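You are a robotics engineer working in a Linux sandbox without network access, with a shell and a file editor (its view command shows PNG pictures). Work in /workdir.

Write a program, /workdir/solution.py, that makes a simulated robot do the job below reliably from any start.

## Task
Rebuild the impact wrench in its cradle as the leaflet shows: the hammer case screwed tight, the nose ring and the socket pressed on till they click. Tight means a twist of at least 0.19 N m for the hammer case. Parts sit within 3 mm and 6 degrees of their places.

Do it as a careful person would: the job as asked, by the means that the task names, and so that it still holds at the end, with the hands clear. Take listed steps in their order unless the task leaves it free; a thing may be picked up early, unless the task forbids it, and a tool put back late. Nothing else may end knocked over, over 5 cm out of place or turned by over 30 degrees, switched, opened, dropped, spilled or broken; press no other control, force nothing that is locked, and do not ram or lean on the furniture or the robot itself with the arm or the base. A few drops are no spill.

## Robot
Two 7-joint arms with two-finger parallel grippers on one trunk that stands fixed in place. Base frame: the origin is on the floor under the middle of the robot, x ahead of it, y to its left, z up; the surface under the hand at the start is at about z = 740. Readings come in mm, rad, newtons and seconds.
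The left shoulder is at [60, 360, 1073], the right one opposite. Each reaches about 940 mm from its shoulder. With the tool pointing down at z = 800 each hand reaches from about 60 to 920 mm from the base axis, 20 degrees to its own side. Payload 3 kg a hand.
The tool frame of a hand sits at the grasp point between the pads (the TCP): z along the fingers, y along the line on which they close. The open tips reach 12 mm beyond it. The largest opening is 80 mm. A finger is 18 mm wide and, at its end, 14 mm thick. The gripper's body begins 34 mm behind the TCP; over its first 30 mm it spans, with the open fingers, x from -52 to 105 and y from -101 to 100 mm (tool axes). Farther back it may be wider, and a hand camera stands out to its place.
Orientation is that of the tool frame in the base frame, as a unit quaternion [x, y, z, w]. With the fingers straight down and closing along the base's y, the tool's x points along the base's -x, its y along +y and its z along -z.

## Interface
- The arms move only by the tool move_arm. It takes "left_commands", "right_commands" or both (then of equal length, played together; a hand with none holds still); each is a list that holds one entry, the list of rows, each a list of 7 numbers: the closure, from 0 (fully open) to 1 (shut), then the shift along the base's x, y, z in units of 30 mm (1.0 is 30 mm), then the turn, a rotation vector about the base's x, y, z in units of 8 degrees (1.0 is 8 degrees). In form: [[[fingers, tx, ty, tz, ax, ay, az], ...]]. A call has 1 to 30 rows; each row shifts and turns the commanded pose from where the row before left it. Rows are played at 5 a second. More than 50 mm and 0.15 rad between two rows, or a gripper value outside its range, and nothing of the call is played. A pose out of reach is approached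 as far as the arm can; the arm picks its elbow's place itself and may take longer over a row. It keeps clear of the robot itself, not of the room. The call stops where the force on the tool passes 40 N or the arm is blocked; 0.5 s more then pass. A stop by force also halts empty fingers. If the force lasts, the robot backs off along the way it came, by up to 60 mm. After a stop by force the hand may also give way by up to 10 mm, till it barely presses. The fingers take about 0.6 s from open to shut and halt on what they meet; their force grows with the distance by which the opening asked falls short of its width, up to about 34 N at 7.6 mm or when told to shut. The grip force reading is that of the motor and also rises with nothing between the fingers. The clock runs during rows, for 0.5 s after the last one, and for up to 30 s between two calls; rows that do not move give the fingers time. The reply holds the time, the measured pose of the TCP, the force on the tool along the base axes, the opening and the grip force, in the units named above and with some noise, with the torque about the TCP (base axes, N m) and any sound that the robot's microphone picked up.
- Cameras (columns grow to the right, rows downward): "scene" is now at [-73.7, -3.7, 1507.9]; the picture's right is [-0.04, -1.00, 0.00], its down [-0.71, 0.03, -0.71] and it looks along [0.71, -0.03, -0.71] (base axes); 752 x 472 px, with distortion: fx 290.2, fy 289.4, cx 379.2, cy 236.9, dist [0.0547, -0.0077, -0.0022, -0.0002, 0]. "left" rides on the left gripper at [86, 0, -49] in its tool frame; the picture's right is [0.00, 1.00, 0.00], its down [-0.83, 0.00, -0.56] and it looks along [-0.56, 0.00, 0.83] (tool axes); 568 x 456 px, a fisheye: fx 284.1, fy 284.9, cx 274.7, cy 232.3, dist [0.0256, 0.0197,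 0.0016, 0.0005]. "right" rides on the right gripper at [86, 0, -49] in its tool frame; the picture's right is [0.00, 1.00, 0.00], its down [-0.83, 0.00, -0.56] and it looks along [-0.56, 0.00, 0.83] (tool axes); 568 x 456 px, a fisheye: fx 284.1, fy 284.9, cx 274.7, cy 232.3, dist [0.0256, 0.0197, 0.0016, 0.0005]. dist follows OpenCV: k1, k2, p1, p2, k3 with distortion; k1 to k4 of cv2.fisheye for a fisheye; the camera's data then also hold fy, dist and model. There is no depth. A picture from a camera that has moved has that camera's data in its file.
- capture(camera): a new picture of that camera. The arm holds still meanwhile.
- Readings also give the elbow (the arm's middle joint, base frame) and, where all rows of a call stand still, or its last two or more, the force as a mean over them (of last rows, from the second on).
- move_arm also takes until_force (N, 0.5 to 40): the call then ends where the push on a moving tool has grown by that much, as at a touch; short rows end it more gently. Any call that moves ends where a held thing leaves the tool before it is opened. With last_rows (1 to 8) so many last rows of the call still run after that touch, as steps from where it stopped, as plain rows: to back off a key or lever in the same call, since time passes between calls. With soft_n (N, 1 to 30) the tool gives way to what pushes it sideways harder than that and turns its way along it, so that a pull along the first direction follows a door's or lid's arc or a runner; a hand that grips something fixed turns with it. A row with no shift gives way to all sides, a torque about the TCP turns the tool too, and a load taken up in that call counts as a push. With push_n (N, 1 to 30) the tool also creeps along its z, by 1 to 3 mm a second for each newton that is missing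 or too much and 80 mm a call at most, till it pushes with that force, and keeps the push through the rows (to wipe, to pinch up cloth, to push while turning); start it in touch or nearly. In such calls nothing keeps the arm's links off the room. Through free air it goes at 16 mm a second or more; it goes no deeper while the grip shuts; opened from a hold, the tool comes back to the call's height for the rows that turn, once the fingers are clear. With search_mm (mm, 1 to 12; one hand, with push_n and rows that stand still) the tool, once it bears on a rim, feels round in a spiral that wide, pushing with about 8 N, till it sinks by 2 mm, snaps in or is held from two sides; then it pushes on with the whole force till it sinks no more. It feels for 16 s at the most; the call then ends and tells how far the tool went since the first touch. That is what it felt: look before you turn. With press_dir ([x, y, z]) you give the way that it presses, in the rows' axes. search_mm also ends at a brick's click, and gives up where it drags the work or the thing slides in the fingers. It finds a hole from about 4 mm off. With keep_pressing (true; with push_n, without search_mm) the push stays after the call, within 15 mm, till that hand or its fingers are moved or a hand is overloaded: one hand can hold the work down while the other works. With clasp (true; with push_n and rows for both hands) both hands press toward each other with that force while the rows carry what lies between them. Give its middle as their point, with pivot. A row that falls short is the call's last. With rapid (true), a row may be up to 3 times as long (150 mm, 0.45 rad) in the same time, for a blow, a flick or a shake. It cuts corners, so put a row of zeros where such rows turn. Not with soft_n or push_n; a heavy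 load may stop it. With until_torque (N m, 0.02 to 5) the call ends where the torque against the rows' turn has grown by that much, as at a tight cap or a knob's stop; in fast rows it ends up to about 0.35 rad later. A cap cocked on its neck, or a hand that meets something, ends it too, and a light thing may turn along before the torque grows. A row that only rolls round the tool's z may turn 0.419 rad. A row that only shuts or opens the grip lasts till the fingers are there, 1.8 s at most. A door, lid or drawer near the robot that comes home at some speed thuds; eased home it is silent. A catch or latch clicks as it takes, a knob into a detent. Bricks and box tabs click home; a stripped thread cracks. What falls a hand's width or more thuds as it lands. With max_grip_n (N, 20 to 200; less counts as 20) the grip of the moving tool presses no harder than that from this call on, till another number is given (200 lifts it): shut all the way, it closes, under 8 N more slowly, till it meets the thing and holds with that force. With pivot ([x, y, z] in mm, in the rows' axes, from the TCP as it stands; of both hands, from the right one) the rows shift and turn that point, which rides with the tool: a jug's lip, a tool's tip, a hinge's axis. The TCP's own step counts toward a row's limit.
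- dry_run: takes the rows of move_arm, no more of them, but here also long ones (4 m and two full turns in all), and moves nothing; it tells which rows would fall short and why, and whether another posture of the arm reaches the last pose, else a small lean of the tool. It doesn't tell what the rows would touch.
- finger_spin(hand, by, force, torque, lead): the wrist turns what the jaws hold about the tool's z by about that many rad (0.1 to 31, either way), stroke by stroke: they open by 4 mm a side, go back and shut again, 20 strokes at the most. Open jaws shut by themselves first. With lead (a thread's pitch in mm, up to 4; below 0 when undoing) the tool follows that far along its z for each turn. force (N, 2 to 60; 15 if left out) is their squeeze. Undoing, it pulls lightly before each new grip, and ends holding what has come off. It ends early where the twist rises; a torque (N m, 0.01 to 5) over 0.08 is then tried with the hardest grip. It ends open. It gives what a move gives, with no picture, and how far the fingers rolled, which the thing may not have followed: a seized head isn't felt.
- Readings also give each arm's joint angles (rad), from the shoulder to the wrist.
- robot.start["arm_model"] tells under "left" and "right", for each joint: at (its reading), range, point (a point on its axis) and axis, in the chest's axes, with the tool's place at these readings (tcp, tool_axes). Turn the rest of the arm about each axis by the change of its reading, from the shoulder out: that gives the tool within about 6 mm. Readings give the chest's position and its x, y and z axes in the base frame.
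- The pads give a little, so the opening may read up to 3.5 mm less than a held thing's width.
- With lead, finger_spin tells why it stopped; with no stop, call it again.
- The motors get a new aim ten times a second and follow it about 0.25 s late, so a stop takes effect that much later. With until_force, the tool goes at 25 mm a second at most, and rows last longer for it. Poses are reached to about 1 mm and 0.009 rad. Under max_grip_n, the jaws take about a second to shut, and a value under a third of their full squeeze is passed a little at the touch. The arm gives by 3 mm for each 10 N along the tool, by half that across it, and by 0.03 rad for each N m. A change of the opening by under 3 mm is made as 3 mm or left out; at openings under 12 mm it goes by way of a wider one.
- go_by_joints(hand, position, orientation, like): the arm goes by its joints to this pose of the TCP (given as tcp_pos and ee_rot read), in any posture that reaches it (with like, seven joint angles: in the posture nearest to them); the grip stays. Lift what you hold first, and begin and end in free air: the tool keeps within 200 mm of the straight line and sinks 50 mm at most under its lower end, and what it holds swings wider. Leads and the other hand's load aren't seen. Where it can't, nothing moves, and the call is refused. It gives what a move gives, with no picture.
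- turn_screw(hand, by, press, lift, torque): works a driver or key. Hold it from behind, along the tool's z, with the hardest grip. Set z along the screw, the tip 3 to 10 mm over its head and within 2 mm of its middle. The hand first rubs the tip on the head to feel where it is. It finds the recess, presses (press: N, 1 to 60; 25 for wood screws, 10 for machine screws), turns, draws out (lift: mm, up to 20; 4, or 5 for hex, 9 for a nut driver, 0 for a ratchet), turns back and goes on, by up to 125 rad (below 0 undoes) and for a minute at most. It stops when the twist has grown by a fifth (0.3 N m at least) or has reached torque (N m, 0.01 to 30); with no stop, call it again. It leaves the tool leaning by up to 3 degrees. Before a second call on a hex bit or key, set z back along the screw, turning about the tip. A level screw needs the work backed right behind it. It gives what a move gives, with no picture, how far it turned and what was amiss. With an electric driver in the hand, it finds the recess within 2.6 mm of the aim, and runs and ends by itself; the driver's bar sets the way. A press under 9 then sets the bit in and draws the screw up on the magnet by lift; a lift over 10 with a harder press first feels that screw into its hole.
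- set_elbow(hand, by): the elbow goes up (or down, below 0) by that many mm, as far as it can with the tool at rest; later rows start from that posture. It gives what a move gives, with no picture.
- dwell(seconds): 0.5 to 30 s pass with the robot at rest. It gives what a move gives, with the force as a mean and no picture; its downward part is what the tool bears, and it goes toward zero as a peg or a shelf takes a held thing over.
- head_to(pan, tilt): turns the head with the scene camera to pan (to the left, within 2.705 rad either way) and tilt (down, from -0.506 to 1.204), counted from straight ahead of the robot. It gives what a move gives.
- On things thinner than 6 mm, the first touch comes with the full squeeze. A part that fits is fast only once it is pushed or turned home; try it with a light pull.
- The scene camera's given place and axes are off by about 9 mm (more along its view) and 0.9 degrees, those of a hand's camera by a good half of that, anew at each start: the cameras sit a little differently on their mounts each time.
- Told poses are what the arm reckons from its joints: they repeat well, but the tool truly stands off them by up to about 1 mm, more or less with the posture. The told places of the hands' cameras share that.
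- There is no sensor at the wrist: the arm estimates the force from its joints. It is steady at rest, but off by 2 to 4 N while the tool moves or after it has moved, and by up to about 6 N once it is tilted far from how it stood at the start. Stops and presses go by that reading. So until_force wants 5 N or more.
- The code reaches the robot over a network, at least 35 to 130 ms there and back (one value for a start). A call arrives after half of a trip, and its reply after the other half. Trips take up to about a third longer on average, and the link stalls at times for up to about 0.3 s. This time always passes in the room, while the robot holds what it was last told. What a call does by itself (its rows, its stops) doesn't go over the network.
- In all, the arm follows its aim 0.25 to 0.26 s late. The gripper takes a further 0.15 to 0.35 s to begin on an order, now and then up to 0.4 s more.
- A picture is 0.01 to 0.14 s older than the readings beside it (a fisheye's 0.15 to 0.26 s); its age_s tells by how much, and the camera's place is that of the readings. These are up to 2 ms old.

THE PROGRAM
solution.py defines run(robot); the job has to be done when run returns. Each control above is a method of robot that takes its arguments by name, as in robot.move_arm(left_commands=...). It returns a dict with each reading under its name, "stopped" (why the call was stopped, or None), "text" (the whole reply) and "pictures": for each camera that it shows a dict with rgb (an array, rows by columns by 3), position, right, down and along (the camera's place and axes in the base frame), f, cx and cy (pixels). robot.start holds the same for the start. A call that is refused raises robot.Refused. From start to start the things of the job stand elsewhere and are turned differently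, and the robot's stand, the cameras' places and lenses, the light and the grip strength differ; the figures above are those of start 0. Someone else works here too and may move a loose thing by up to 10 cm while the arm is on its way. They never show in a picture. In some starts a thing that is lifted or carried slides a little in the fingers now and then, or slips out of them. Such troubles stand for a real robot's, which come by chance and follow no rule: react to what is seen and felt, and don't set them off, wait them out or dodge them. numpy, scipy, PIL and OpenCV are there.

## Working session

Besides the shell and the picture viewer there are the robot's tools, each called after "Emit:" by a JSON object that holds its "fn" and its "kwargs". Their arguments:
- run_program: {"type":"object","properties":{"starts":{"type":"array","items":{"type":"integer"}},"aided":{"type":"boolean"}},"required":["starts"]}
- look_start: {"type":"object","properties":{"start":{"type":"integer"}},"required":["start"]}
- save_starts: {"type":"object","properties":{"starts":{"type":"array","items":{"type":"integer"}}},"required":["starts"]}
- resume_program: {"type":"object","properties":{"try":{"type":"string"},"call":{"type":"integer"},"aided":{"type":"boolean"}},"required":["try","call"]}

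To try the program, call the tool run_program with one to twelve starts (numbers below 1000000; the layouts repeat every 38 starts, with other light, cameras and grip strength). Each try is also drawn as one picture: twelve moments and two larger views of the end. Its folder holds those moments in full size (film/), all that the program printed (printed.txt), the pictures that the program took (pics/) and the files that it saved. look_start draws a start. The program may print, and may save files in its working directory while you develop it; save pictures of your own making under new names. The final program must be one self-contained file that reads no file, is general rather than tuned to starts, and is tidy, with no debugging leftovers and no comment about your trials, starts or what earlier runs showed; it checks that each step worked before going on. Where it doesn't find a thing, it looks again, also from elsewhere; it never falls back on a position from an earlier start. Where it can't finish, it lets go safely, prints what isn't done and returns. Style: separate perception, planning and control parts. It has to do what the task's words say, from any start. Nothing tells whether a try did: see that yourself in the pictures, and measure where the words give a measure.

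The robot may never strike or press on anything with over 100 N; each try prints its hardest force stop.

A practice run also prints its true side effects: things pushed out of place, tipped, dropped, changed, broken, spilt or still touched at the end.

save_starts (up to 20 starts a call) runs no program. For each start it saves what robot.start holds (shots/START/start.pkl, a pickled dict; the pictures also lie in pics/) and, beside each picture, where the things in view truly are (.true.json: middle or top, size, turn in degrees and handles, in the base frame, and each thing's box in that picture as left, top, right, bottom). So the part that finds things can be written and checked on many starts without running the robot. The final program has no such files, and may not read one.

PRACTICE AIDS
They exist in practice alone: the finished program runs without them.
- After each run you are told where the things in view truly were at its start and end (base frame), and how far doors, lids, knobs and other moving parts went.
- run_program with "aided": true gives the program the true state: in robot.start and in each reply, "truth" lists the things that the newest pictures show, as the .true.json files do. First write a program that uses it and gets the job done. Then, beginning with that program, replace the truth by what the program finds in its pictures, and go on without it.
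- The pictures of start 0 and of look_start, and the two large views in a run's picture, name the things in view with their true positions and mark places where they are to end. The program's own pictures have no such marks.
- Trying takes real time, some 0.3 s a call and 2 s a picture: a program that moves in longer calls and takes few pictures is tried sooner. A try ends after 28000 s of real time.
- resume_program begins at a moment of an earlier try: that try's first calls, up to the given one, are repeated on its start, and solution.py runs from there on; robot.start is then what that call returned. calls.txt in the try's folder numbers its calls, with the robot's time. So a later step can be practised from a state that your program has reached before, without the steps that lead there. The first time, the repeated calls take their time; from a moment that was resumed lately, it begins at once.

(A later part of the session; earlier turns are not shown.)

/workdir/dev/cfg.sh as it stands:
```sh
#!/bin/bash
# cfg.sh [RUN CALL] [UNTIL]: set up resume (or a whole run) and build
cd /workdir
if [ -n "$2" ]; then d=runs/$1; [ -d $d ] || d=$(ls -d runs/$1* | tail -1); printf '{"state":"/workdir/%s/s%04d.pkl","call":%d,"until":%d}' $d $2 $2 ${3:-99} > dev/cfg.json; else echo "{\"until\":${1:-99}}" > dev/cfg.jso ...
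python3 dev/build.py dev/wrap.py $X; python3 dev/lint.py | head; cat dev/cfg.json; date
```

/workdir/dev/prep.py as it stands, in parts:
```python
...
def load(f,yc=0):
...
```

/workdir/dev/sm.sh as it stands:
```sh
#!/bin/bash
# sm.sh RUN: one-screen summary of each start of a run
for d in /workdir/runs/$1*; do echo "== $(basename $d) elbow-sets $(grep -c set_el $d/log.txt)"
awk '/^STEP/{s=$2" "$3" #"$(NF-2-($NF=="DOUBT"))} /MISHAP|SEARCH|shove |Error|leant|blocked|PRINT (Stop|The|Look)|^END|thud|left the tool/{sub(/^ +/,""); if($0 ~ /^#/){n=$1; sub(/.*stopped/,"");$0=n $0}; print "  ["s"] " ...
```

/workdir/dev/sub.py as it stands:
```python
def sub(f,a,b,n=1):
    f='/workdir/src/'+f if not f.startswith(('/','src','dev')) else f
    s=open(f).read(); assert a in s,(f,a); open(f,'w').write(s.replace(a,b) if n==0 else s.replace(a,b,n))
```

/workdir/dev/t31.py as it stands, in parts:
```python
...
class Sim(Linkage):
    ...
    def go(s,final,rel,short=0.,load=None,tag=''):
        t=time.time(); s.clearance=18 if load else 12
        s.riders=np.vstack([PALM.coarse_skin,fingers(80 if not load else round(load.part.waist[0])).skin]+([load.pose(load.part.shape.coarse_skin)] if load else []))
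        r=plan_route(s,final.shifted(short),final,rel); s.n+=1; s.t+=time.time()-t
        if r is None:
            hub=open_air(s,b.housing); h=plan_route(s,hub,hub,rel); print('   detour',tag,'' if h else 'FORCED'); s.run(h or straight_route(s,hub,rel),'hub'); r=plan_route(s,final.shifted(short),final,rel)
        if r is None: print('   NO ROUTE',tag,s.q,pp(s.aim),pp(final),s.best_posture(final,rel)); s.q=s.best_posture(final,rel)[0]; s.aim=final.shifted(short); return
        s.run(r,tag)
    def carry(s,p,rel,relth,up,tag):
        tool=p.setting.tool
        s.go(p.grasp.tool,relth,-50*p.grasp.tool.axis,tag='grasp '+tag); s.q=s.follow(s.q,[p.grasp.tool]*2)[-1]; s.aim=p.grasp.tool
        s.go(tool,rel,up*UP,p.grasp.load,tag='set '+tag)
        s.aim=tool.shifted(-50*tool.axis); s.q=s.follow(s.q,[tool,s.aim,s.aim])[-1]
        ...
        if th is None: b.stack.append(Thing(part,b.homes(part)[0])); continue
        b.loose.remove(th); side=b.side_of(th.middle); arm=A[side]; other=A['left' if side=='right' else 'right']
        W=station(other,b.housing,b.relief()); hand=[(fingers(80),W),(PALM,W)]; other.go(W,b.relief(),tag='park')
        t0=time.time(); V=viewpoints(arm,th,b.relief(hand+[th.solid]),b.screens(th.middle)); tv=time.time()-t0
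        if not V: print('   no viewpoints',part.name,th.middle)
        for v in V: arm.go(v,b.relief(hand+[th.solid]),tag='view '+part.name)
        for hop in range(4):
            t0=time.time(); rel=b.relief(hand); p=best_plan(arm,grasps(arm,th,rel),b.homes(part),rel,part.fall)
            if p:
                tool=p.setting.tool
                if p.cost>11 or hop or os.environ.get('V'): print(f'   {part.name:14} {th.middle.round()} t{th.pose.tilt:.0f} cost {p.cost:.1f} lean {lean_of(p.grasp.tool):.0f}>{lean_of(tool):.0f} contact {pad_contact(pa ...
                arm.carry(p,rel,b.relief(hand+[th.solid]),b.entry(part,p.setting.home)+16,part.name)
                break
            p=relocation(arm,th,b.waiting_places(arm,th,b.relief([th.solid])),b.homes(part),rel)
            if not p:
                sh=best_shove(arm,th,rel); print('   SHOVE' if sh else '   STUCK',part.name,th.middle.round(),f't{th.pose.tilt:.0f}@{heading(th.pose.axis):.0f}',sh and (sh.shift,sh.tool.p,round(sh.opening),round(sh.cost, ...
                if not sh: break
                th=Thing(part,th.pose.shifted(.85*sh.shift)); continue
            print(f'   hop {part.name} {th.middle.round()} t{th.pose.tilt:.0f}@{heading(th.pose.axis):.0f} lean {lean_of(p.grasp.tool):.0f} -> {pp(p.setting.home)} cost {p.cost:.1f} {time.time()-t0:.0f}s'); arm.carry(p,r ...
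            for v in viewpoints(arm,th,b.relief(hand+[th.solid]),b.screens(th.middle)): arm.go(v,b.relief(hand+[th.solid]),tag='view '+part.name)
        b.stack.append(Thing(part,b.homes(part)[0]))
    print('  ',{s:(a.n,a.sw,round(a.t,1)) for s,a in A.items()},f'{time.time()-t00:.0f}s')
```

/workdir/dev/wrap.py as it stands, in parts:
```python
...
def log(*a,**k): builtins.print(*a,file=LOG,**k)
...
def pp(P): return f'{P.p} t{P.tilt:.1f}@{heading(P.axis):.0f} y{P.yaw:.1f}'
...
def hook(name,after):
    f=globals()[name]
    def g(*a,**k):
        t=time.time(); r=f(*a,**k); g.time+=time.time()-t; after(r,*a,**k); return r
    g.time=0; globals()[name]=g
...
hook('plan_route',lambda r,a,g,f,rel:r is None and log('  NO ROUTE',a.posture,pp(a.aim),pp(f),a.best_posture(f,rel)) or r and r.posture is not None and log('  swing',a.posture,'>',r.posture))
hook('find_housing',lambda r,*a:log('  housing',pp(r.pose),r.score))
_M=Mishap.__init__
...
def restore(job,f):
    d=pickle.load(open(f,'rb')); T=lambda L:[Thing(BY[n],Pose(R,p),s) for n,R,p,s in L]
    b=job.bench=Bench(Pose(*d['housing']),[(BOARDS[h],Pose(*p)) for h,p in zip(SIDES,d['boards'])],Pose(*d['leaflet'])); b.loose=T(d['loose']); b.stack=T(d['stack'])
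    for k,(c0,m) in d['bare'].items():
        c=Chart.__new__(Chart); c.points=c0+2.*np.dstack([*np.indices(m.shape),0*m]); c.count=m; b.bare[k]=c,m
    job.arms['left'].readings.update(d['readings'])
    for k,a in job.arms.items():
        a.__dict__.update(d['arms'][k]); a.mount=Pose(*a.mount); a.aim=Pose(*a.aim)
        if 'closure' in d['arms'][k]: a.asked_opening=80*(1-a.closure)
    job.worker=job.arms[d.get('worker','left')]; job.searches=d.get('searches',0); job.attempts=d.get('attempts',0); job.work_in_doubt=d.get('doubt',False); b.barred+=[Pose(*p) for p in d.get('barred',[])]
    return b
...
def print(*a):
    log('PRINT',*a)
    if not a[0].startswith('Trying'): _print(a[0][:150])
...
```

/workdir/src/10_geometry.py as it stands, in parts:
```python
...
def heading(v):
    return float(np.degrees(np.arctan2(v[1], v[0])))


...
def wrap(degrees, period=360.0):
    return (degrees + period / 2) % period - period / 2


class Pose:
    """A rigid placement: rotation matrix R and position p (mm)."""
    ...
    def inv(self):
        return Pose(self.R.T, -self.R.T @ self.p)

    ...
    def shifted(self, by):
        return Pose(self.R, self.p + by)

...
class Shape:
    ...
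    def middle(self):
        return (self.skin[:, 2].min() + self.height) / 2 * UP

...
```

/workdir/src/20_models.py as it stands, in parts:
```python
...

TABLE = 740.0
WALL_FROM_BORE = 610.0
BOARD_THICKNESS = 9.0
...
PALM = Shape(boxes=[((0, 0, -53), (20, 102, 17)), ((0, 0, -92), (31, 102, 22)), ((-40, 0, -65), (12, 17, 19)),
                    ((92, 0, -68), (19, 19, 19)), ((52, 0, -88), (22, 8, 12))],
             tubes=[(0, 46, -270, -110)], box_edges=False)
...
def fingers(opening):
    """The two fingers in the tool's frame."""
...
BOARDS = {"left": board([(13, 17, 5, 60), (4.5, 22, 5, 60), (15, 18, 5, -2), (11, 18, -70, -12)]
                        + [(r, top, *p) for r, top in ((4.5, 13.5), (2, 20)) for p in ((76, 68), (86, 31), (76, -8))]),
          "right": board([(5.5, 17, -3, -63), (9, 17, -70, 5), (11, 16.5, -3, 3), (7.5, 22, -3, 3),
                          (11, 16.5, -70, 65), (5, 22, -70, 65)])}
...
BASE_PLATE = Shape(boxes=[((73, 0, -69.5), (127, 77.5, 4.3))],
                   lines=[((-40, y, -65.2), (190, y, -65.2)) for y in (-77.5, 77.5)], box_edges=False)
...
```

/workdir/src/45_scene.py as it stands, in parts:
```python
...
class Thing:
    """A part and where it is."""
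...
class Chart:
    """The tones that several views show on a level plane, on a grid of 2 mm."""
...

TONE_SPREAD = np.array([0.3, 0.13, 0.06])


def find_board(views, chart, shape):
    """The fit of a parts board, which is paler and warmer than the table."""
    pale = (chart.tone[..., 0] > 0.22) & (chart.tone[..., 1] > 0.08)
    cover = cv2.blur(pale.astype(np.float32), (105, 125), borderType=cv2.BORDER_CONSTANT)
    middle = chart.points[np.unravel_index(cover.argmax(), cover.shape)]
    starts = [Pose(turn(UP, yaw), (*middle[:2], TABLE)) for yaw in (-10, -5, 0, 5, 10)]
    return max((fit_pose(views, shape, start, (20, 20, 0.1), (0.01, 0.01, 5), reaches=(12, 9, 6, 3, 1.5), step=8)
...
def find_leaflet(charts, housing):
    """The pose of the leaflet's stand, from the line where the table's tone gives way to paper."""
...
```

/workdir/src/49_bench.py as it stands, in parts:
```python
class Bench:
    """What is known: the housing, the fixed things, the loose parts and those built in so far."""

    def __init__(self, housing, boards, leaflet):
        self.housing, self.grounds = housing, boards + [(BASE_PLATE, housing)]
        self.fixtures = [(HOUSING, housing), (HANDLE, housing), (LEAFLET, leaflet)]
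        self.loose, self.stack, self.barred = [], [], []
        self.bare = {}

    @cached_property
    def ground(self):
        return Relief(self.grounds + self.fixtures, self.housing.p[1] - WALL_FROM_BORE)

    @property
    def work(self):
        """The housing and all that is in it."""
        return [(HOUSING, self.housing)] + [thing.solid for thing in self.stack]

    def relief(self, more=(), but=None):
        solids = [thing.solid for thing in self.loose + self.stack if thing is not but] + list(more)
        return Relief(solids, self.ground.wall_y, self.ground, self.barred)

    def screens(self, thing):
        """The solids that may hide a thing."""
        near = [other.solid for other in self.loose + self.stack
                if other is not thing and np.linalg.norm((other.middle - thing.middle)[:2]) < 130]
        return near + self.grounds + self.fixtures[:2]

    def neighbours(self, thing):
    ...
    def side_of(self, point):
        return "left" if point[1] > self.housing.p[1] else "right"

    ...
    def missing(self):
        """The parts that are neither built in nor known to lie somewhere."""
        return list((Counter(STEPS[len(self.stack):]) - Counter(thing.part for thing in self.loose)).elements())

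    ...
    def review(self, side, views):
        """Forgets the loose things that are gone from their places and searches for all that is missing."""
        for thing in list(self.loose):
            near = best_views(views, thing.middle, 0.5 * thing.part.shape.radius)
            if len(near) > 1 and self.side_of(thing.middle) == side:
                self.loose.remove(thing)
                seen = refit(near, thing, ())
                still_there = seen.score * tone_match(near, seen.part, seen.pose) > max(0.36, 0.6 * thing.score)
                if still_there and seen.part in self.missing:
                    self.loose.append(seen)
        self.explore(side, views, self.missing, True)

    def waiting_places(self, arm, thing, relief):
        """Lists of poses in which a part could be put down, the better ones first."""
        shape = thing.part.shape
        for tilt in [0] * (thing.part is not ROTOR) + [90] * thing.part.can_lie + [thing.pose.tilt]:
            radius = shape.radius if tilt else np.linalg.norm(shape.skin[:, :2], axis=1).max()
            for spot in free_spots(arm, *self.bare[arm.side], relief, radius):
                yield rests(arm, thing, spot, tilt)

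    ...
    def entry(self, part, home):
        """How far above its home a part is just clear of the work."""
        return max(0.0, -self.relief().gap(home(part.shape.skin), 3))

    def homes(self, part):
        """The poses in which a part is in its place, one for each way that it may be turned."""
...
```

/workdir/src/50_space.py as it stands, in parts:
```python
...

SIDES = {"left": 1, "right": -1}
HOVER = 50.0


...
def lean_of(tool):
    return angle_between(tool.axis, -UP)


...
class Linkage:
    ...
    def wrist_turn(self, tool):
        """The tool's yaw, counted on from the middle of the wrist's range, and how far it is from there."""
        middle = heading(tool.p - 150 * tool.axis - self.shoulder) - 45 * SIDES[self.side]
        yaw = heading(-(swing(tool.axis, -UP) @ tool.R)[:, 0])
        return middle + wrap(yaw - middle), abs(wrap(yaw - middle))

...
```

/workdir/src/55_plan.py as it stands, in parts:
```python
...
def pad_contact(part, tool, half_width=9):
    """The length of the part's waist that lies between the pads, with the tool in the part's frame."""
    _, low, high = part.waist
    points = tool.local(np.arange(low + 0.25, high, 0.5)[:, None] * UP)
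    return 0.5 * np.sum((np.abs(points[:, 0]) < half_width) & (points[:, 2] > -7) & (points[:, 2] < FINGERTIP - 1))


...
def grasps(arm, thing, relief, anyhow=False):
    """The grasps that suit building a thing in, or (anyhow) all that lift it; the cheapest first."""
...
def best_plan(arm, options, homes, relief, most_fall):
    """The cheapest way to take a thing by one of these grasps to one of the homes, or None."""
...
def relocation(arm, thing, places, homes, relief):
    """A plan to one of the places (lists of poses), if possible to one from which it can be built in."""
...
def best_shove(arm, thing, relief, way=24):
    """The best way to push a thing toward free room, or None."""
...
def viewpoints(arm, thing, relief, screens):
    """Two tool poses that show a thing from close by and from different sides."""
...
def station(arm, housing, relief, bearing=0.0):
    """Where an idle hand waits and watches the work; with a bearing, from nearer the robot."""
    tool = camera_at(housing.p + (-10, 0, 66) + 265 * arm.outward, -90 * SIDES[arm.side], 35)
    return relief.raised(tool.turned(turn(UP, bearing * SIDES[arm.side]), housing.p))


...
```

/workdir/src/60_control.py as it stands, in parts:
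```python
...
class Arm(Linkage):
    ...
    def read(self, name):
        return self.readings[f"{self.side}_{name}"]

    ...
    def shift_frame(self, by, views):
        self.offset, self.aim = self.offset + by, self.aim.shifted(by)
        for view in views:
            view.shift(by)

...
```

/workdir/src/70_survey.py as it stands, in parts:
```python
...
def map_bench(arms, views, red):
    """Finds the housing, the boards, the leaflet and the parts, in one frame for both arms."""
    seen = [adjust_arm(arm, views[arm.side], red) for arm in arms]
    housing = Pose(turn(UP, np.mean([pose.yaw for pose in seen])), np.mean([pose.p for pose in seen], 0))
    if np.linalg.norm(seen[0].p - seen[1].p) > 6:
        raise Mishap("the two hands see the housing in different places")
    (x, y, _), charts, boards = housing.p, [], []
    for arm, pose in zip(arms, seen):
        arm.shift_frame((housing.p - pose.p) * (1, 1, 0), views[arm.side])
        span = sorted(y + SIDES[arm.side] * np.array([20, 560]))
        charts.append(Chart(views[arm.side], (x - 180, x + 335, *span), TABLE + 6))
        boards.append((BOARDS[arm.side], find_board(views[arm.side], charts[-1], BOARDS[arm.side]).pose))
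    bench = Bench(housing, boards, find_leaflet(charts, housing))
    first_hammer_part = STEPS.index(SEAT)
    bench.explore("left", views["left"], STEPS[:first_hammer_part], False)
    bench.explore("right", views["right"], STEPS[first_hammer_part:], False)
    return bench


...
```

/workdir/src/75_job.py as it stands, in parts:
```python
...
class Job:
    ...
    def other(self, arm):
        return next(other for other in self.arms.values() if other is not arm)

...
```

```bash
cd /workdir && cat dev/sub.py && cat dev/st.py && python3 - <<'E'
import sys; sys.path.insert(0,'dev')
from sub import sub
sub('src/49_bench.py','''        self.housing, self.grounds = housing, boards + [(BASE_PLATE, housing)]
''','''        self.housing, self.boards = housing, boards
''')
sub('src/49_bench.py','''    @cached_property
    def ground(self):
''','''    @property
    def grounds(self):
        """What parts may lie on, besides the table."""
        return [(BOARDS[side], pose) for side, pose in self.boards.items()] + [(BASE_PLATE, self.housing)]

    @cached_property
    def ground(self):
''')
sub('src/49_bench.py','''        """Forgets the loose things that are gone from their places and searches for all that is missing."""
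''','''        """Finds the board anew, forgets the things that are gone from their places and searches for what is missing."""
        board = find_board(views, half_chart(views, self.housing, side), BOARDS[side])
        if board.score > 0.3:
            self.boards[side] = board.pose
            vars(self).pop("ground", None)
''')
sub('src/45_scene.py','''TONE_SPREAD = np.array([0.3, 0.13, 0.06])

''','''TONE_SPREAD = np.array([0.3, 0.13, 0.06])


def half_chart(views, housing, side):
    """A chart of one half of the bench, at about the height of its board."""
    x, y, _ = housing.p
    return Chart(views, (x - 180, x + 335, *sorted(y + SIDES[side] * np.array([20, 560]))), TABLE + 6)

''')
sub('src/70_survey.py','''    (x, y, _), charts, boards = housing.p, [], []
    for arm, pose in zip(arms, seen):
        arm.shift_frame((housing.p - pose.p) * (1, 1, 0), views[arm.side])
        span = sorted(y + SIDES[arm.side] * np.array([20, 560]))
        charts.append(Chart(views[arm.side], (x - 180, x + 335, *span), TABLE + 6))
        boards.append((BOARDS[arm.side], find_board(views[arm.side], charts[-1], BOARDS[arm.side]).pose))
    bench = Bench(housing, boards, find_leaflet(charts, housing))
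''','''    for arm, pose in zip(arms, seen):
        arm.shift_frame((housing.p - pose.p) * (1, 1, 0), views[arm.side])
    charts = {side: half_chart(views[side], housing, side) for side in SIDES}
    boards = {side: find_board(views[side], charts[side], BOARDS[side]).pose for side in SIDES}
    bench = Bench(housing, boards, find_leaflet(list(charts.values()), housing))
''')
sub('src/50_space.py','''SIDES = {"left": 1, "right": -1}
HOVER = 50.0
''','''HOVER = 50.0
''')
sub('src/20_models.py','''TABLE = 740.0
''','''SIDES = {"left": 1, "right": -1}
TABLE = 740.0
''')
sub('dev/wrap.py','''[(BOARDS[h],Pose(*p)) for h,p in zip(SIDES,d['boards'])]''','''{h:Pose(*p) for h,p in zip(SIDES,d['boards'])}''')
sub('dev/wrap.py','''hook('find_housing',''','''hook('find_board',lambda r,*a:log('  board',pp(r.pose),f's{r.score:.2f}'))
hook('find_housing',''')
E
grep -n "boards" dev/st.py dev/t29.py
```

```text
def sub(f,a,b,n=1):
    f='/workdir/src/'+f if not f.startswith(('/','src','dev')) else f
    s=open(f).read(); assert a in s,(f,a); open(f,'w').write(s.replace(a,b) if n==0 else s.replace(a,b,n))
from env import *
BY={p.name:p for p in STEPS}
def pp(P): return f'{P.p} t{P.tilt:.1f}@{heading(P.axis):.0f} y{P.yaw:.1f}'
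def rd(run): return f'/workdir/runs/{run}' if os.path.isdir(f'/workdir/runs/{run}') else sorted(glob.glob(f'/workdir/runs/{run}*'))[-1]
def state(run,n):
    d=pickle.load(open(f'{rd(run)}/s{n:04d}.pkl','rb')); T=lambda L:[Thing(BY[n],Pose(R,p),s) for n,R,p,s in L]
    b=Bench(Pose(*d['housing']),[(BOARDS[h],Pose(*p)) for h,p in zip(SIDES,d['boards'])],Pose(*d['leaflet'])); b.loose=T(d['loose']); b.stack=T(d['stack'])
    for k,(c0,m) in d['bare'].items():
        c=Chart.__new__(Chart); c.points=c0+2.*np.dstack([*np.indices(m.shape),0*m]); c.count=m; b.bare[k]=c,m
    return b,d
def unpack(d):
    v=View.__new__(View); v.__dict__.update(d); v.rgb=cv2.imdecode(d['rgb'],1); v.tool=Pose(*d['tool']); v.camera=Pose(*d['camera']); v.eye=v.camera.p; return v
def rec(f):
    d=pickle.load(open(f,'rb')); K=dict(HOUSING=HOUSING,CRADLE=HANDLE,HANDLE=HANDLE,BASE_PLATE=BASE_PLATE,PALM=PALM,LEAFLET=LEAFLET,**BOARDS,**{p.name:p.shape for p in STEPS})
    d['views']=[unpack(v) for v in d['views']]; d['screens']=[(K[n] if isinstance(n,str) else fingers(n),Pose(R,p)) for n,R,p in d['screens']]
    d['thing']=Thing(BY[d['part']],Pose(*d['pose']),d['score']); return d
def recs(run,pat='*'): return sorted(glob.glob(f'{rd(run)}/v{pat}.pkl'))
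dev/st.py:7:    b=Bench(Pose(*d['housing']),[(BOARDS[h],Pose(*p)) for h,p in zip(SIDES,d['boards'])],Pose(*d['leaflet'])); b.loose=T(d['loose']); b.stack=T(d['stack'])
dev/t29.py:16:    pickle.dump(dict(housing=P(b.housing),boards=[P(p) for _,p in B],leaflet=P(L),loose=[(t.part.name,t.pose.R,t.pose.p,t.score) for t in b.loose],stack=[],bare={k:(c.points[0,0],m) for k,(c,m) in b.bare.items()}),open(f'/workdir/runs/sim{s}_/s0000.pkl','wb'))
```

```bash
cd /workdir && python3 - <<'E'
import sys; sys.path.insert(0,'dev')
from sub import sub
sub('dev/st.py','''[(BOARDS[h],Pose(*p)) for h,p in zip(SIDES,d['boards'])]''','''{h:Pose(*p) for h,p in zip(SIDES,d['boards'])}''')
s=open('dev/t31.py').read()
i=s.index("        b.loose.remove(th); side")
j=s.index("    print('  ',{s:(a.n")
new='''        side=b.side_of(th.middle); arm=A[side]; other=A['left' if side=='right' else 'right']
        W=station(other,b.housing,b.relief()); hand=[(fingers(80),W),(PALM,W)]; other.go(W,b.relief(),tag='park')
        t0=time.time(); V=viewpoints(arm,th,b.relief(hand),b.screens(th)); tv=time.time()-t0
        if not V: print('   no viewpoints',part.name,th.middle)
        for v in V: arm.go(v,b.relief(hand),tag='view '+part.name)
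        for hop in range(4):
            t0=time.time(); rel=b.relief(hand,th); p=best_plan(arm,grasps(arm,th,rel),b.homes(part),rel,part.fall)
            if p:
                tool=p.setting.tool
                if p.cost>11 or hop or os.environ.get('V'): print(f'   {part.name:14} {th.middle.round()} t{th.pose.tilt:.0f} cost {p.cost:.1f} lean {lean_of(p.grasp.tool):.0f}>{lean_of(tool):.0f} contact {pad_contact(part,p.grasp.load.pose.inv())} fall {p.setting.fall:.1f} yaw {arm.wrist_turn(p.grasp.tool)[0]:.0f}>{arm.wrist_turn(tool)[0]:.0f} {tv:.1f}+{time.time()-t0:.1f}s')
                arm.carry(p,rel,b.relief(hand),b.entry(part,p.setting.home)+16,part.name)
                break
            p=relocation(arm,th,b.waiting_places(arm,th,b.relief()),b.homes(part),rel)
            if not p:
                sh=best_shove(arm,th,rel); print('   SHOVE' if sh else '   STUCK',part.name,th.middle.round(),f't{th.pose.tilt:.0f}@{heading(th.pose.axis):.0f}',sh and (sh.shift,sh.tool.p,round(sh.opening),round(sh.cost,1)))
                if not sh: break
                th.pose=th.pose.shifted(.85*sh.shift); continue
            print(f'   hop {part.name} {th.middle.round()} t{th.pose.tilt:.0f}@{heading(th.pose.axis):.0f} lean {lean_of(p.grasp.tool):.0f} -> {pp(p.setting.home)} cost {p.cost:.1f} {time.time()-t0:.0f}s'); arm.carry(p,rel,b.relief(hand),20,'hop '+part.name); th.pose=p.setting.home
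            for v in viewpoints(arm,th,b.relief(hand),b.screens(th)): arm.go(v,b.relief(hand),tag='view '+part.name)
        b.loose.remove(th); b.stack.append(Thing(part,b.homes(part)[0]))
'''
open('dev/t31.py','w').write(s[:i]+new+s[j:])
E
dev/cfg.sh; ls runs | grep sim | tr '\n' ' '; nproc; cd dev; (for s in 027_start27 029_start3; do :; done; ls ../runs | grep -E "^029")
```

```text
attr? self DIRECTIONS 725
attr? self DIRECTIONS 738
attr? seen append 825
attr? self SIZE 1349
attr? self SIZE 1356
attr? self BELLY 1444
attr? self DIRECTIONS 738
attr? self CORNER 1356
attr? self DIRECTIONS 726
{"until":99}
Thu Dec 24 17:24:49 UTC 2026
sim0_ sim2_ sim3_ sim4_ sim5_ sim6_ sim7_ sim8_ 2
029_start2
029_start27
029_start3
029_start4
029_start5
029_start7
```

```bash
cd /workdir/dev && (timeout 500 python3 t31.py 029_start27 > /tmp/a.txt 2>&1 &) ; timeout 500 python3 t31.py 029_start3 2>&1 | tail -20; sleep 20; cat /tmp/a.txt; python3 lint.py | grep -v "attr?"
```

```text
029_start3
   hop socket [ 800. -594.  755.] t88@23 lean 2 -> [ 736.75 -285.65  762.2 ] t90.0@-174 y-173.7 cost 12.9 1s
   socket         [ 718. -288.  762.] t90 cost 9.5 lean 30>60 contact 21.0 fall 0.0 yaw 6>-90 0.5+0.3s
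   {'left': (44, 3, 4.0), 'right': (45, 2, 4.1)} 42s
029_start27
   anvil          [ 590. -146.  749.] t96 cost 11.6 lean 51>45 contact 7.5 fall 0.0 yaw 172>80 0.5+0.3s
   hop hammer case [ 821. -140.  778.] t90@78 lean 0 -> [581.16 -15.28 769.7 ] t90.0@-147 y-146.5 cost 9.0 3s
   hammer case    [542. -41. 770.] t90 cost 8.5 lean 30>60 contact 14.5 fall 0.0 yaw 213>75 0.6+1.9s
   {'left': (44, 3, 4.1), 'right': (45, 7, 4.5)} 46s
```

Emit:
{"fn": "run_program", "kwargs": {"starts": [27,1,6,9,10,11,12,13]}}

```text
start 27: the program ran to its end; ended at 1409 s after 572 calls; force stops 1, the hardest at 40 N; side effects: none; picture: runs/030_start27/film.png
truly, at the start (base frame, mm): copper wound stator middle [584.0, 288.0, 765.0], turned 93.0 degrees; magnet rotor middle [528.0, 396.0, 752.0], turned 88.0 degrees; bearing plate middle [627.0, 206.0, 755.0], turned -9.0 degrees; planet carrier middle [763.0, 241.0, 758.0], turned -178.0 degrees; brass planet gear middle [766.0, 375.0, 758.0], turned -87.0 degrees; brass planet gear middle [778.0, 336.0, 758.0], turned -87.0 degrees; brass planet gear middle [770.0, 297.0, 758.0], turned -87.0 degrees; ring gear middle [837.0, 261.0, 752.0], turned -91.0 degrees; cam shaft middle [831.0, 380.0, 770.0], turned 167.0 degrees; brass spring seat middle [681.0, -132.0, 761.0], turned -100.0 degrees; blue spring middle [616.0, -97.0, 755.0], turned 105.0 degrees; impact hammer middle [598.0, -290.0, 760.0], turned -74.0 degrees; winged anvil middle [590.0, -147.0, 749.0], turned -79.0 degrees; white thrust washer middle [736.0, -205.0, 758.0], turned -100.0 degrees; hammer case middle [822.0, -141.0, 778.0], turned 79.0 degrees; rubber nose ring middle [806.0, -254.0, 754.0], turned -128.0 degrees
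truly, at the end (base frame, mm): magnet rotor middle [665.0, 50.0, 798.0], turned -101.0 degrees; bearing plate middle [665.0, 50.0, 811.0], turned 17.0 degrees; planet carrier middle [664.0, 50.0, 826.0], turned 151.0 degrees; brass planet gear middle [658.0, 39.0, 826.0], turned -157.0 degrees; brass planet gear middle [676.0, 50.0, 826.0], turned -25.0 degrees; brass planet gear middle [658.0, 60.0, 826.0], turned -91.0 degrees; ring gear middle [665.0, 50.0, 823.0], turned -122.0 degrees; cam shaft middle [668.0, 486.0, 751.0], turned -136.0 degrees; brass spring seat middle [681.0, -132.0, 761.0], turned -100.0 degrees; blue spring middle [616.0, -97.0, 755.0], turned 105.0 degrees; impact hammer middle [598.0, -290.0, 760.0], turned -74.0 degrees; winged anvil middle [590.0, -147.0, 749.0], turned -79.0 degrees; white thrust washer middle [736.0, -205.0, 758.0], turned -100.0 degrees; hammer case middle [822.0, -141.0, 778.0], turned 79.0 degrees; rubber nose ring middle [806.0, -254.0, 754.0], turned -128.0 degrees; black nut socket middle [783.0, -322.0, 763.0], turned -100.0 degrees
Stopping: the cam shaft could not be built in. Not built in: cam shaft, spring seat, spring, hammer, anvil, thrust washer, hammer case, nose ring, soc

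start 1: the program ran to its end; ended at 1377 s after 575 calls; force stops 0; side effects: none; picture: runs/030_start1/film.png
truly, at the start (base frame, mm): copper wound stator middle [614.0, 355.0, 765.0], turned 140.0 degrees; magnet rotor middle [672.0, 159.0, 781.0], turned 108.0 degrees; bearing plate middle [782.0, 142.0, 753.0], turned -104.0 degrees; planet carrier middle [838.0, 285.0, 755.0], turned -169.0 degrees; brass planet gear middle [778.0, 324.0, 758.0], turned -94.0 degrees; brass planet gear middle [785.0, 284.0, 758.0], turned -94.0 degrees; brass planet gear middle [772.0, 246.0, 758.0], turned -94.0 degrees; ring gear middle [612.0, 193.0, 756.0], turned -164.0 degrees; cam shaft middle [726.0, 357.0, 774.0], turned -96.0 degrees; brass spring seat middle [624.0, -197.0, 761.0], turned -92.0 degrees; blue spring middle [577.0, -169.0, 760.0], turned -170.0 degrees; impact hammer middle [598.0, -356.0, 764.0], turned -166.0 degrees; winged anvil middle [532.0, -273.0, 749.0], turned 109.0 degrees; white thrust washer middle [689.0, -261.0, 758.0], turned -92.0 degrees; hammer case middle [795.0, -179.0, 778.0], turned 21.0 degrees; rubber nose ring middle [765.0, -312.0, 754.0], turned -92.0 degrees
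truly, at the end (base frame, mm): hammer case middle [666.0, 0.0, 852.0], turned 177.0 degrees; rubber nose ring middle [666.0, 0.0, 894.0], turned -78.0 degrees; black nut socket middle [666.0, 0.0, 920.0], turned 179.0 degrees; motor parts board middle [698.0, 260.0, 751.0], turned -94.0 degrees; hammer parts board middle [692.0, -265.0, 751.0], turned -92.0 degrees; stripped wrench body middle [734.0, 0.0, 805.0], turned -90.0 degrees; service cradle middle [740.0, 0.0, 767.0], turned -90.0 degrees; wrench leaflet middle [1029.0, 25.0, 873.0], turned -95.0 degrees
The wrench is rebuilt.

start 6: the program ran to its end; ended at 981 s after 402 calls; force stops 1, the hardest at 40 N; side effects: none; picture: runs/030_start6/film.png
truly, at the start (base frame, mm): copper wound stator middle [588.0, 326.0, 765.0], turned -91.0 degrees; magnet rotor middle [761.0, 202.0, 781.0], turned -137.0 degrees; bearing plate middle [580.0, 143.0, 751.0], turned -122.0 degrees; planet carrier middle [632.0, 221.0, 758.0], turned 56.0 degrees; brass planet gear middle [764.0, 327.0, 758.0], turned -92.0 degrees; brass planet gear middle [773.0, 287.0, 758.0], turned -92.0 degrees; brass planet gear middle [762.0, 249.0, 758.0], turned -92.0 degrees; ring gear middle [827.0, 221.0, 752.0], turned -150.0 degrees; cam shaft middle [822.0, 378.0, 769.0], turned -90.0 degrees; brass spring seat middle [630.0, -200.0, 761.0], turned -90.0 degrees; blue spring middle [565.0, -142.0, 751.0], turned 2.0 degrees; impact hammer middle [559.0, -324.0, 760.0], turned -122.0 degrees; winged anvil middle [663.0, -138.0, 766.0], turned -170.0 degrees; white thrust washer middle [697.0, -262.0, 758.0], turned -90.0 degrees; hammer case middle [833.0, -220.0, 777.0], turned -4.0 degrees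; rubber nose ring middle [775.0, -310.0, 754.0], turned -90.0 degrees
truly, at the end (base frame, mm): hammer case middle [666.0, 0.0, 852.0], turned -120.0 degrees; rubber nose ring middle [666.0, 0.0, 894.0], turned -109.0 degrees; black nut socket middle [667.0, 0.0, 920.0], turned 178.0 degrees; motor parts board middle [689.0, 260.0, 751.0], turned -92.0 degrees; hammer parts board middle [700.0, -265.0, 751.0], turned -90.0 degrees; stripped wrench body middle [734.0, 0.0, 805.0], turned -90.0 degrees; service cradle middle [740.0, 0.0, 767.0], turned -90.0 degrees; wrench leaflet middle [1039.0, -30.0, 873.0], turned -99.0 degrees
The wrench is rebuilt.

start 9: the program ran to its end; ended at 1310 s after 529 calls; force stops 0; side effects: none; picture: runs/030_start9/film.png
truly, at the start (base frame, mm): copper wound stator middle [593.0, 254.0, 765.0], turned -72.0 degrees; magnet rotor middle [602.0, 171.0, 781.0], turned 102.0 degrees; bearing plate middle [748.0, 94.0, 755.0], turned -126.0 degrees; planet carrier middle [680.0, 286.0, 754.0], turned 47.0 degrees; brass planet gear middle [775.0, 235.0, 758.0], turned -90.0 degrees; brass planet gear middle [785.0, 195.0, 758.0], turned -90.0 degrees; brass planet gear middle [775.0, 157.0, 758.0], turned -90.0 degrees; ring gear middle [835.0, 100.0, 753.0], turned -45.0 degrees; cam shaft middle [646.0, 80.0, 774.0], turned -15.0 degrees; brass spring seat middle [630.0, -300.0, 761.0], turned -90.0 degrees; blue spring middle [768.0, -348.0, 760.0], turned 166.0 degrees; impact hammer middle [578.0, -439.0, 764.0], turned -94.0 degrees; winged anvil middle [694.0, -260.0, 771.0], turned -13.0 degrees; white thrust washer middle [697.0, -362.0, 758.0], turned -90.0 degrees; hammer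 case middle [749.0, -235.0, 774.0], turned 142.0 degrees; rubber nose ring middle [775.0, -410.0, 754.0], turned -90.0 degrees
truly, at the end (base frame, mm): hammer case middle [665.0, -100.0, 852.0], turned 132.0 degrees; rubber nose ring middle [665.0, -100.0, 894.0], turned -75.0 degrees; black nut socket middle [665.0, -100.0, 920.0], turned 88.0 degrees; motor parts board middle [702.0, 165.0, 751.0], turned -90.0 degrees; hammer parts board middle [698.0, -368.0, 751.0], turned -89.0 degrees; stripped wrench body middle [734.0, -99.0, 805.0], turned -90.0 degrees; service cradle middle [740.0, -100.0, 767.0], turned -90.0 degrees; wrench leaflet middle [1020.0, -107.0, 873.0], turned -93.0 degrees
The wrench is rebuilt.

start 10: the program ran to its end; ended at 918 s after 378 calls; force stops 1, the hardest at 40 N; side effects: none; picture: runs/030_start10/film.png
truly, at the start (base frame, mm): copper wound stator middle [669.0, 358.0, 765.0], turned -41.0 degrees; magnet rotor middle [593.0, 277.0, 781.0], turned 35.0 degrees; bearing plate middle [699.0, 167.0, 755.0], turned 47.0 degrees; planet carrier middle [624.0, 186.0, 758.0], turned -6.0 degrees; brass planet gear middle [775.0, 335.0, 758.0], turned -90.0 degrees; brass planet gear middle [785.0, 295.0, 758.0], turned -90.0 degrees; brass planet gear middle [775.0, 257.0, 758.0], turned -90.0 degrees; ring gear middle [832.0, 360.0, 752.0], turned 80.0 degrees; cam shaft middle [554.0, 355.0, 769.0], turned -130.0 degrees; brass spring seat middle [630.0, -200.0, 761.0], turned -90.0 degrees; blue spring middle [671.0, -147.0, 755.0], turned 78.0 degrees; impact hammer middle [636.0, -343.0, 764.0], turned 11.0 degrees; winged anvil middle [727.0, -201.0, 770.0], turned -5.0 degrees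; white thrust washer middle [697.0, -262.0, 758.0], turned -90.0 degrees; hammer case middle [814.0, -186.0, 778.0], turned -99.0 degrees; rubber nose ring middle [775.0, -310.0, 754.0], turned -90.0 degrees
truly, at the end (base frame, mm): bearing plate middle [664.0, 0.0, 811.0], turned 72.0 degrees; planet carrier middle [665.0, -1.0, 826.0], turned 31.0 degrees; brass planet gear middle [658.0, -12.0, 826.0], turned -166.0 degrees; brass planet gear middle [677.0, -1.0, 826.0], turned -45.0 degrees; brass planet gear middle [659.0, 10.0, 826.0], turned -100.0 degrees; ring gear middle [888.0, 375.0, 747.0], turned 66.0 degrees; cam shaft middle [554.0, 355.0, 769.0], turned -130.0 degrees; brass spring seat middle [630.0, -200.0, 761.0], turned -90.0 degrees; blue spring middle [671.0, -147.0, 755.0], turned 78.0 degrees; impact hammer middle [636.0, -343.0, 764.0], turned 11.0 degrees; winged anvil middle [727.0, -201.0, 770.0], turned -5.0 degrees; white thrust washer middle [697.0, -262.0, 758.0], turned -90.0 degrees; hammer case middle [814.0, -186.0, 778.0], turned -99.0 degrees; rubber nose ring middle [775.0, -310.0, 754.0], turned -90.0 degrees; black nut socket middle [802.0, -443.0, 754.0], turned 89.0 degrees; hammer parts board middle [700.0, -265.0, 751.0], turned -90.0 degrees
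Stopping: the ring gear could not be built in. Not built in: ring gear, cam shaft, spring seat, spring, hammer, anvil, thrust washer, hammer case, nos

start 11: the program ran to its end; ended at 934 s after 374 calls; force stops 0; side effects: none; picture: runs/030_start11/film.png
truly, at the start (base frame, mm): copper wound stator middle [846.0, 338.0, 760.0], turned -100.0 degrees; magnet rotor middle [646.0, 169.0, 781.0], turned -1.0 degrees; bearing plate middle [601.0, 338.0, 755.0], turned -60.0 degrees; planet carrier middle [565.0, 178.0, 755.0], turned -111.0 degrees; brass planet gear middle [775.0, 335.0, 758.0], turned -90.0 degrees; brass planet gear middle [785.0, 295.0, 758.0], turned -90.0 degrees; brass planet gear middle [775.0, 257.0, 758.0], turned -90.0 degrees; ring gear middle [762.0, 150.0, 753.0], turned 78.0 degrees; cam shaft middle [709.0, 391.0, 769.0], turned -15.0 degrees; brass spring seat middle [658.0, -189.0, 761.0], turned -99.0 degrees; blue spring middle [834.0, -384.0, 756.0], turned 45.0 degrees; impact hammer middle [585.0, -362.0, 760.0], turned 132.0 degrees; winged anvil middle [610.0, -147.0, 770.0], turned -20.0 degrees; white thrust washer middle [715.0, -260.0, 758.0], turned -99.0 degrees; hammer case middle [827.0, -180.0, 778.0], turned -108.0 degrees; rubber nose ring middle [555.0, -294.0, 745.0], turned -88.0 degrees
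truly, at the end (base frame, mm): hammer case middle [665.0, 1.0, 852.0], turned -172.0 degrees; rubber nose ring middle [666.0, 1.0, 894.0], turned -27.0 degrees; black nut socket middle [666.0, 1.0, 920.0], turned -90.0 degrees; motor parts board middle [700.0, 265.0, 751.0], turned -90.0 degrees; hammer parts board middle [718.0, -264.0, 751.0], turned -99.0 degrees; stripped wrench body middle [734.0, 1.0, 805.0], turned -90.0 degrees; service cradle middle [740.0, 0.0, 767.0], turned -90.0 degrees; wrench leaflet middle [1039.0, 30.0, 873.0], turned -90.0 degrees
The wrench is rebuilt.

start 12: the program ran to its end; ended at 940 s after 378 calls; force stops 0; side effects: none; picture: runs/030_start12/film.png
truly, at the start (base frame, mm): copper wound stator middle [797.0, 327.0, 756.0], turned 111.0 degrees; magnet rotor middle [590.0, 224.0, 781.0], turned -112.0 degrees; bearing plate middle [701.0, 60.0, 755.0], turned -137.0 degrees; planet carrier middle [598.0, 60.0, 758.0], turned 133.0 degrees; brass planet gear middle [788.0, 223.0, 758.0], turned -92.0 degrees; brass planet gear middle [796.0, 183.0, 758.0], turned -92.0 degrees; brass planet gear middle [785.0, 145.0, 758.0], turned -92.0 degrees; ring gear middle [841.0, 74.0, 753.0], turned -117.0 degrees; cam shaft middle [676.0, 113.0, 774.0], turned 16.0 degrees; brass spring seat middle [630.0, -300.0, 761.0], turned -90.0 degrees; blue spring middle [729.0, -314.0, 760.0], turned -84.0 degrees; impact hammer middle [525.0, -435.0, 755.0], turned -172.0 degrees; winged anvil middle [556.0, -243.0, 761.0], turned 83.0 degrees; white thrust washer middle [697.0, -362.0, 758.0], turned -90.0 degrees; hammer case middle [893.0, -232.0, 769.0], turned 57.0 degrees; rubber nose ring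 middle [775.0, -410.0, 754.0], turned -90.0 degrees
truly, at the end (base frame, mm): hammer case middle [666.0, -100.0, 852.0], turned 85.0 degrees; rubber nose ring middle [666.0, -100.0, 894.0], turned -75.0 degrees; black nut socket middle [666.0, -99.0, 920.0], turned -88.0 degrees; motor parts board middle [710.0, 156.0, 751.0], turned -92.0 degrees; hammer parts board middle [700.0, -365.0, 751.0], turned -90.0 degrees; stripped wrench body middle [734.0, -99.0, 805.0], turned -90.0 degrees; service cradle middle [740.0, -100.0, 767.0], turned -90.0 degrees; wrench leaflet middle [1035.0, -138.0, 873.0], turned -95.0 degrees
The wrench is rebuilt.

start 13: the program ran to its end; ended at 1044 s after 418 calls; force stops 0; side effects: none; picture: runs/030_start13/film.png
truly, at the start (base frame, mm): copper wound stator middle [831.0, 272.0, 761.0], turned -34.0 degrees; magnet rotor middle [838.0, 141.0, 772.0], turned -158.0 degrees; bearing plate middle [624.0, 66.0, 755.0], turned 25.0 degrees; planet carrier middle [695.0, 256.0, 758.0], turned 6.0 degrees; brass planet gear middle [775.0, 235.0, 758.0], turned -90.0 degrees; brass planet gear middle [785.0, 195.0, 758.0], turned -90.0 degrees; brass planet gear middle [775.0, 157.0, 758.0], turned -90.0 degrees; ring gear middle [728.0, 43.0, 752.0], turned 119.0 degrees; cam shaft middle [706.0, 116.0, 774.0], turned 113.0 degrees; brass spring seat middle [630.0, -300.0, 761.0], turned -90.0 degrees; blue spring middle [844.0, -304.0, 751.0], turned -102.0 degrees; impact hammer middle [567.0, -440.0, 762.0], turned -121.0 degrees; winged anvil middle [560.0, -353.0, 767.0], turned 70.0 degrees; white thrust washer middle [697.0, -362.0, 758.0], turned -90.0 degrees; hammer case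 middle [759.0, -292.0, 778.0], turned -176.0 degrees; rubber nose ring middle [799.0, -402.0, 754.0], turned 153.0 degrees
truly, at the end (base frame, mm): hammer case middle [666.0, -100.0, 852.0], turned -126.0 degrees; rubber nose ring middle [666.0, -100.0, 894.0], turned 177.0 degrees; black nut socket middle [667.0, -100.0, 920.0], turned -95.0 degrees; hammer parts board middle [700.0, -365.0, 751.0], turned -90.0 degrees; motor parts board middle [700.0, 165.0, 751.0], turned -90.0 degrees; stripped wrench body middle [734.0, -99.0, 805.0], turned -90.0 degrees; service cradle middle [740.0, -100.0, 767.0], turned -90.0 degrees; wrench leaflet middle [1033.0, -194.0, 873.0], turned -90.0 degrees
The wrench is rebuilt.
```

```bash
cd /workdir; dev/sm.sh 030 | awk '{k=$0; sub(/#[0-9]+/,"",k); if(k!=p) print; p=k}' | cut -c1-130 | head -120
```

```text
== 030_start1 elbow-sets 0
  [0 stator #30] #40 in row 6 (left hand): the held thing left the tool; the commanded pose is now the measured one 
  [0 stator #30] MISHAP the fingers do not hold the stator
  [0 stator #41] SEARCH left ['stator']
  [12 anvil #280] #292 (right hand): the held thing left the tool; the commanded pose is now the measured one {'heard': 'thud'}
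  [12 anvil #280] MISHAP the fingers do not hold the anvil
  [12 anvil #293] SEARCH right ['anvil']
  [12 anvil #329] MISHAP the robot refused a call (it found no way there; nothing moved)
  [12 anvil #329] MISHAP the right hand did not get to where it was sent
  [12 anvil #341] MISHAP the robot refused a call (it found no way there; nothing moved)
  [12 anvil #341] MISHAP the right hand did not get to where it was sent
  [12 anvil #359] SEARCH right []
  [16 socket #497] SEARCH right ['socket']
  [16 socket #538] PRINT The wrench is rebuilt.
  [16 socket #538] END call 571 t=1005s cpu=156
== 030_start10 elbow-sets 0
  [7 ring #161] SEARCH left ['ring gear']
  [7 ring #185] shove None
  [7 ring #185] MISHAP the ring gear cannot be taken as it lies
  [7 ring #189] shove None
  [7 ring #189] MISHAP the ring gear cannot be taken as it lies
  [7 ring #193] shove None
  [7 ring #193] MISHAP the ring gear cannot be taken as it lies
  [7 ring #197] SEARCH left []
  [7 ring #221] shove None
  [7 ring #221] MISHAP the ring gear cannot be taken as it lies
  [7 ring #227] shove None
  [7 ring #227] MISHAP the ring gear cannot be taken as it lies
  [7 ring #231] shove None
  [7 ring #231] MISHAP the ring gear cannot be taken as it lies
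  [7 ring #235] shove None
  [7 ring #235] MISHAP the ring gear cannot be taken as it lies
  [7 ring #239] shove None
  [7 ring #239] MISHAP the ring gear cannot be taken as it lies
  [7 ring #243] SEARCH left []
  [7 ring #267] shove None
  [7 ring #267] MISHAP the ring gear cannot be taken as it lies
  [7 ring #271] shove None
  [7 ring #271] MISHAP the ring gear cannot be taken as it lies
  [7 ring #275] shove None
  [7 ring #275] MISHAP the ring gear cannot be taken as it lies
  [7 ring #279] shove None
  [7 ring #279] MISHAP the ring gear cannot be taken as it lies
  [7 ring #283] shove None
  [7 ring #283] MISHAP the ring gear cannot be taken as it lies
  [7 ring #287] SEARCH left []
  [7 ring #311] shove None
  [7 ring #311] MISHAP the ring gear cannot be taken as it lies
  [7 ring #315] shove None
  [7 ring #315] MISHAP the ring gear cannot be taken as it lies
  [7 ring #319] shove None
  [7 ring #319] MISHAP the ring gear cannot be taken as it lies
  [7 ring #323] shove None
  [7 ring #323] MISHAP the ring gear cannot be taken as it lies
  [7 ring #327] shove None
  [7 ring #327] MISHAP the ring gear cannot be taken as it lies
  [7 ring #331] SEARCH left []
  [7 ring #357] shove None
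  [7 ring #357] MISHAP the ring gear cannot be taken as it lies
  [7 ring #361] shove None
  [7 ring #361] MISHAP the ring gear cannot be taken as it lies
  [7 ring #365] shove None
  [7 ring #365] MISHAP the ring gear cannot be taken as it lies
  [7 ring #369] shove None
  [7 ring #369] MISHAP the ring gear cannot be taken as it lies
  [7 ring #373] shove None
  [7 ring #373] MISHAP the ring gear cannot be taken as it lies
  [7 ring #373] PRINT Stopping: the ring gear could not be built in. Not built in: ring gear, cam shaft, spring seat, spring, 
  [7 ring #373] END call 378 t=691s cpu=138
== 030_start11 elbow-sets 0
  [16 socket #340] PRINT The wrench is rebuilt.
  [16 socket #340] END call 374 t=750s cpu=108
== 030_start12 elbow-sets 0
  [16 socket #344] PRINT The wrench is rebuilt.
  [16 socket #344] END call 378 t=753s cpu=111
== 030_start13 elbow-sets 0
  [2 bearing #65] #74 in row 5 (left hand): the held thing left the tool; the commanded pose is now the measured one 
  [2 bearing #65] MISHAP the fingers do not hold the bearing plate
  [2 bearing #75] SEARCH left ['bearing plate']
  [16 socket #378] PRINT The wrench is rebuilt.
  [16 socket #378] END call 418 t=818s cpu=118
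== 030_start27 elbow-sets 0
  [8 cam #180] MISHAP the cam shaft has moved
  [8 cam #190] SEARCH left ['cam shaft']
  [8 cam #214] MISHAP the fingers do not hold the cam shaft
  [8 cam #226] MISHAP the left hand did not get to where it was sent
  [8 cam #231] #242 in row 6 (left hand): the held thing left the tool; the commanded pose is now the measured one 
  [8 cam #231] MISHAP the fingers do not hold the cam shaft
  [8 cam #247] SEARCH left ['cam shaft']
  [8 cam #275] SEARCH right ['cam shaft']
  [8 cam #304] SEARCH left ['cam shaft']
  [8 cam #331] MISHAP the cam shaft has moved
  [8 cam #347] SEARCH right ['cam shaft']
  [8 cam #374] SEARCH left ['cam shaft']
  [8 cam #401] SEARCH left []
  [8 cam #437] MISHAP the robot refused a call (it found no way there; nothing moved)
  [8 cam #437] MISHAP the left hand did not get to where it was sent
  [8 cam #450] MISHAP the robot refused a call (it found no way there; nothing moved)
  [8 cam #450] MISHAP the left hand did not get to where it was sent
  [8 cam #473] SEARCH left ['cam shaft']
  [8 cam #533] #542 in row 4 (left hand): the held thing left the tool; the commanded pose is now the measured one 
  [8 cam #533] MISHAP the fingers do not hold the cam shaft
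  [8 cam #543] SEARCH left ['cam shaft']
  [8 cam #543] PRINT Stopping: the cam shaft could not be built in. Not built in: cam shaft, spring seat, spring, hammer, anv
  [8 cam #543] END call 568 t=1061s cpu=297
== 030_start6 elbow-sets 0
  [10 spring #210] #219 in row 4 (right hand): the held thing left the tool; the commanded pose is now the measured one 
  [10 spring #210] MISHAP the fingers do not hold the spring
  [10 spring #220] SEARCH right ['spring']
  [16 socket #366] PRINT The wrench is rebuilt.
  [16 socket #366] END call 402 t=837s cpu=128
== 030_start9 elbow-sets 0
  [6 planet #140] #149 in row 8 (left hand): the held thing left the tool; the commanded pose is now the measured one 
  [6 planet #140] MISHAP the fingers do not hold the planet gear
  [6 planet #150] SEARCH left ['planet gear']
  [12 anvil #288] SEARCH right ['anvil']
  [14 hammer #352] SEARCH right ['hammer case']
  [16 socket #452] MISHAP the socket's square hole is not seen
  [16 socket #497] PRINT The wrench is rebuilt.
  [16 socket #497] END call 529 t=1064s cpu=207
```

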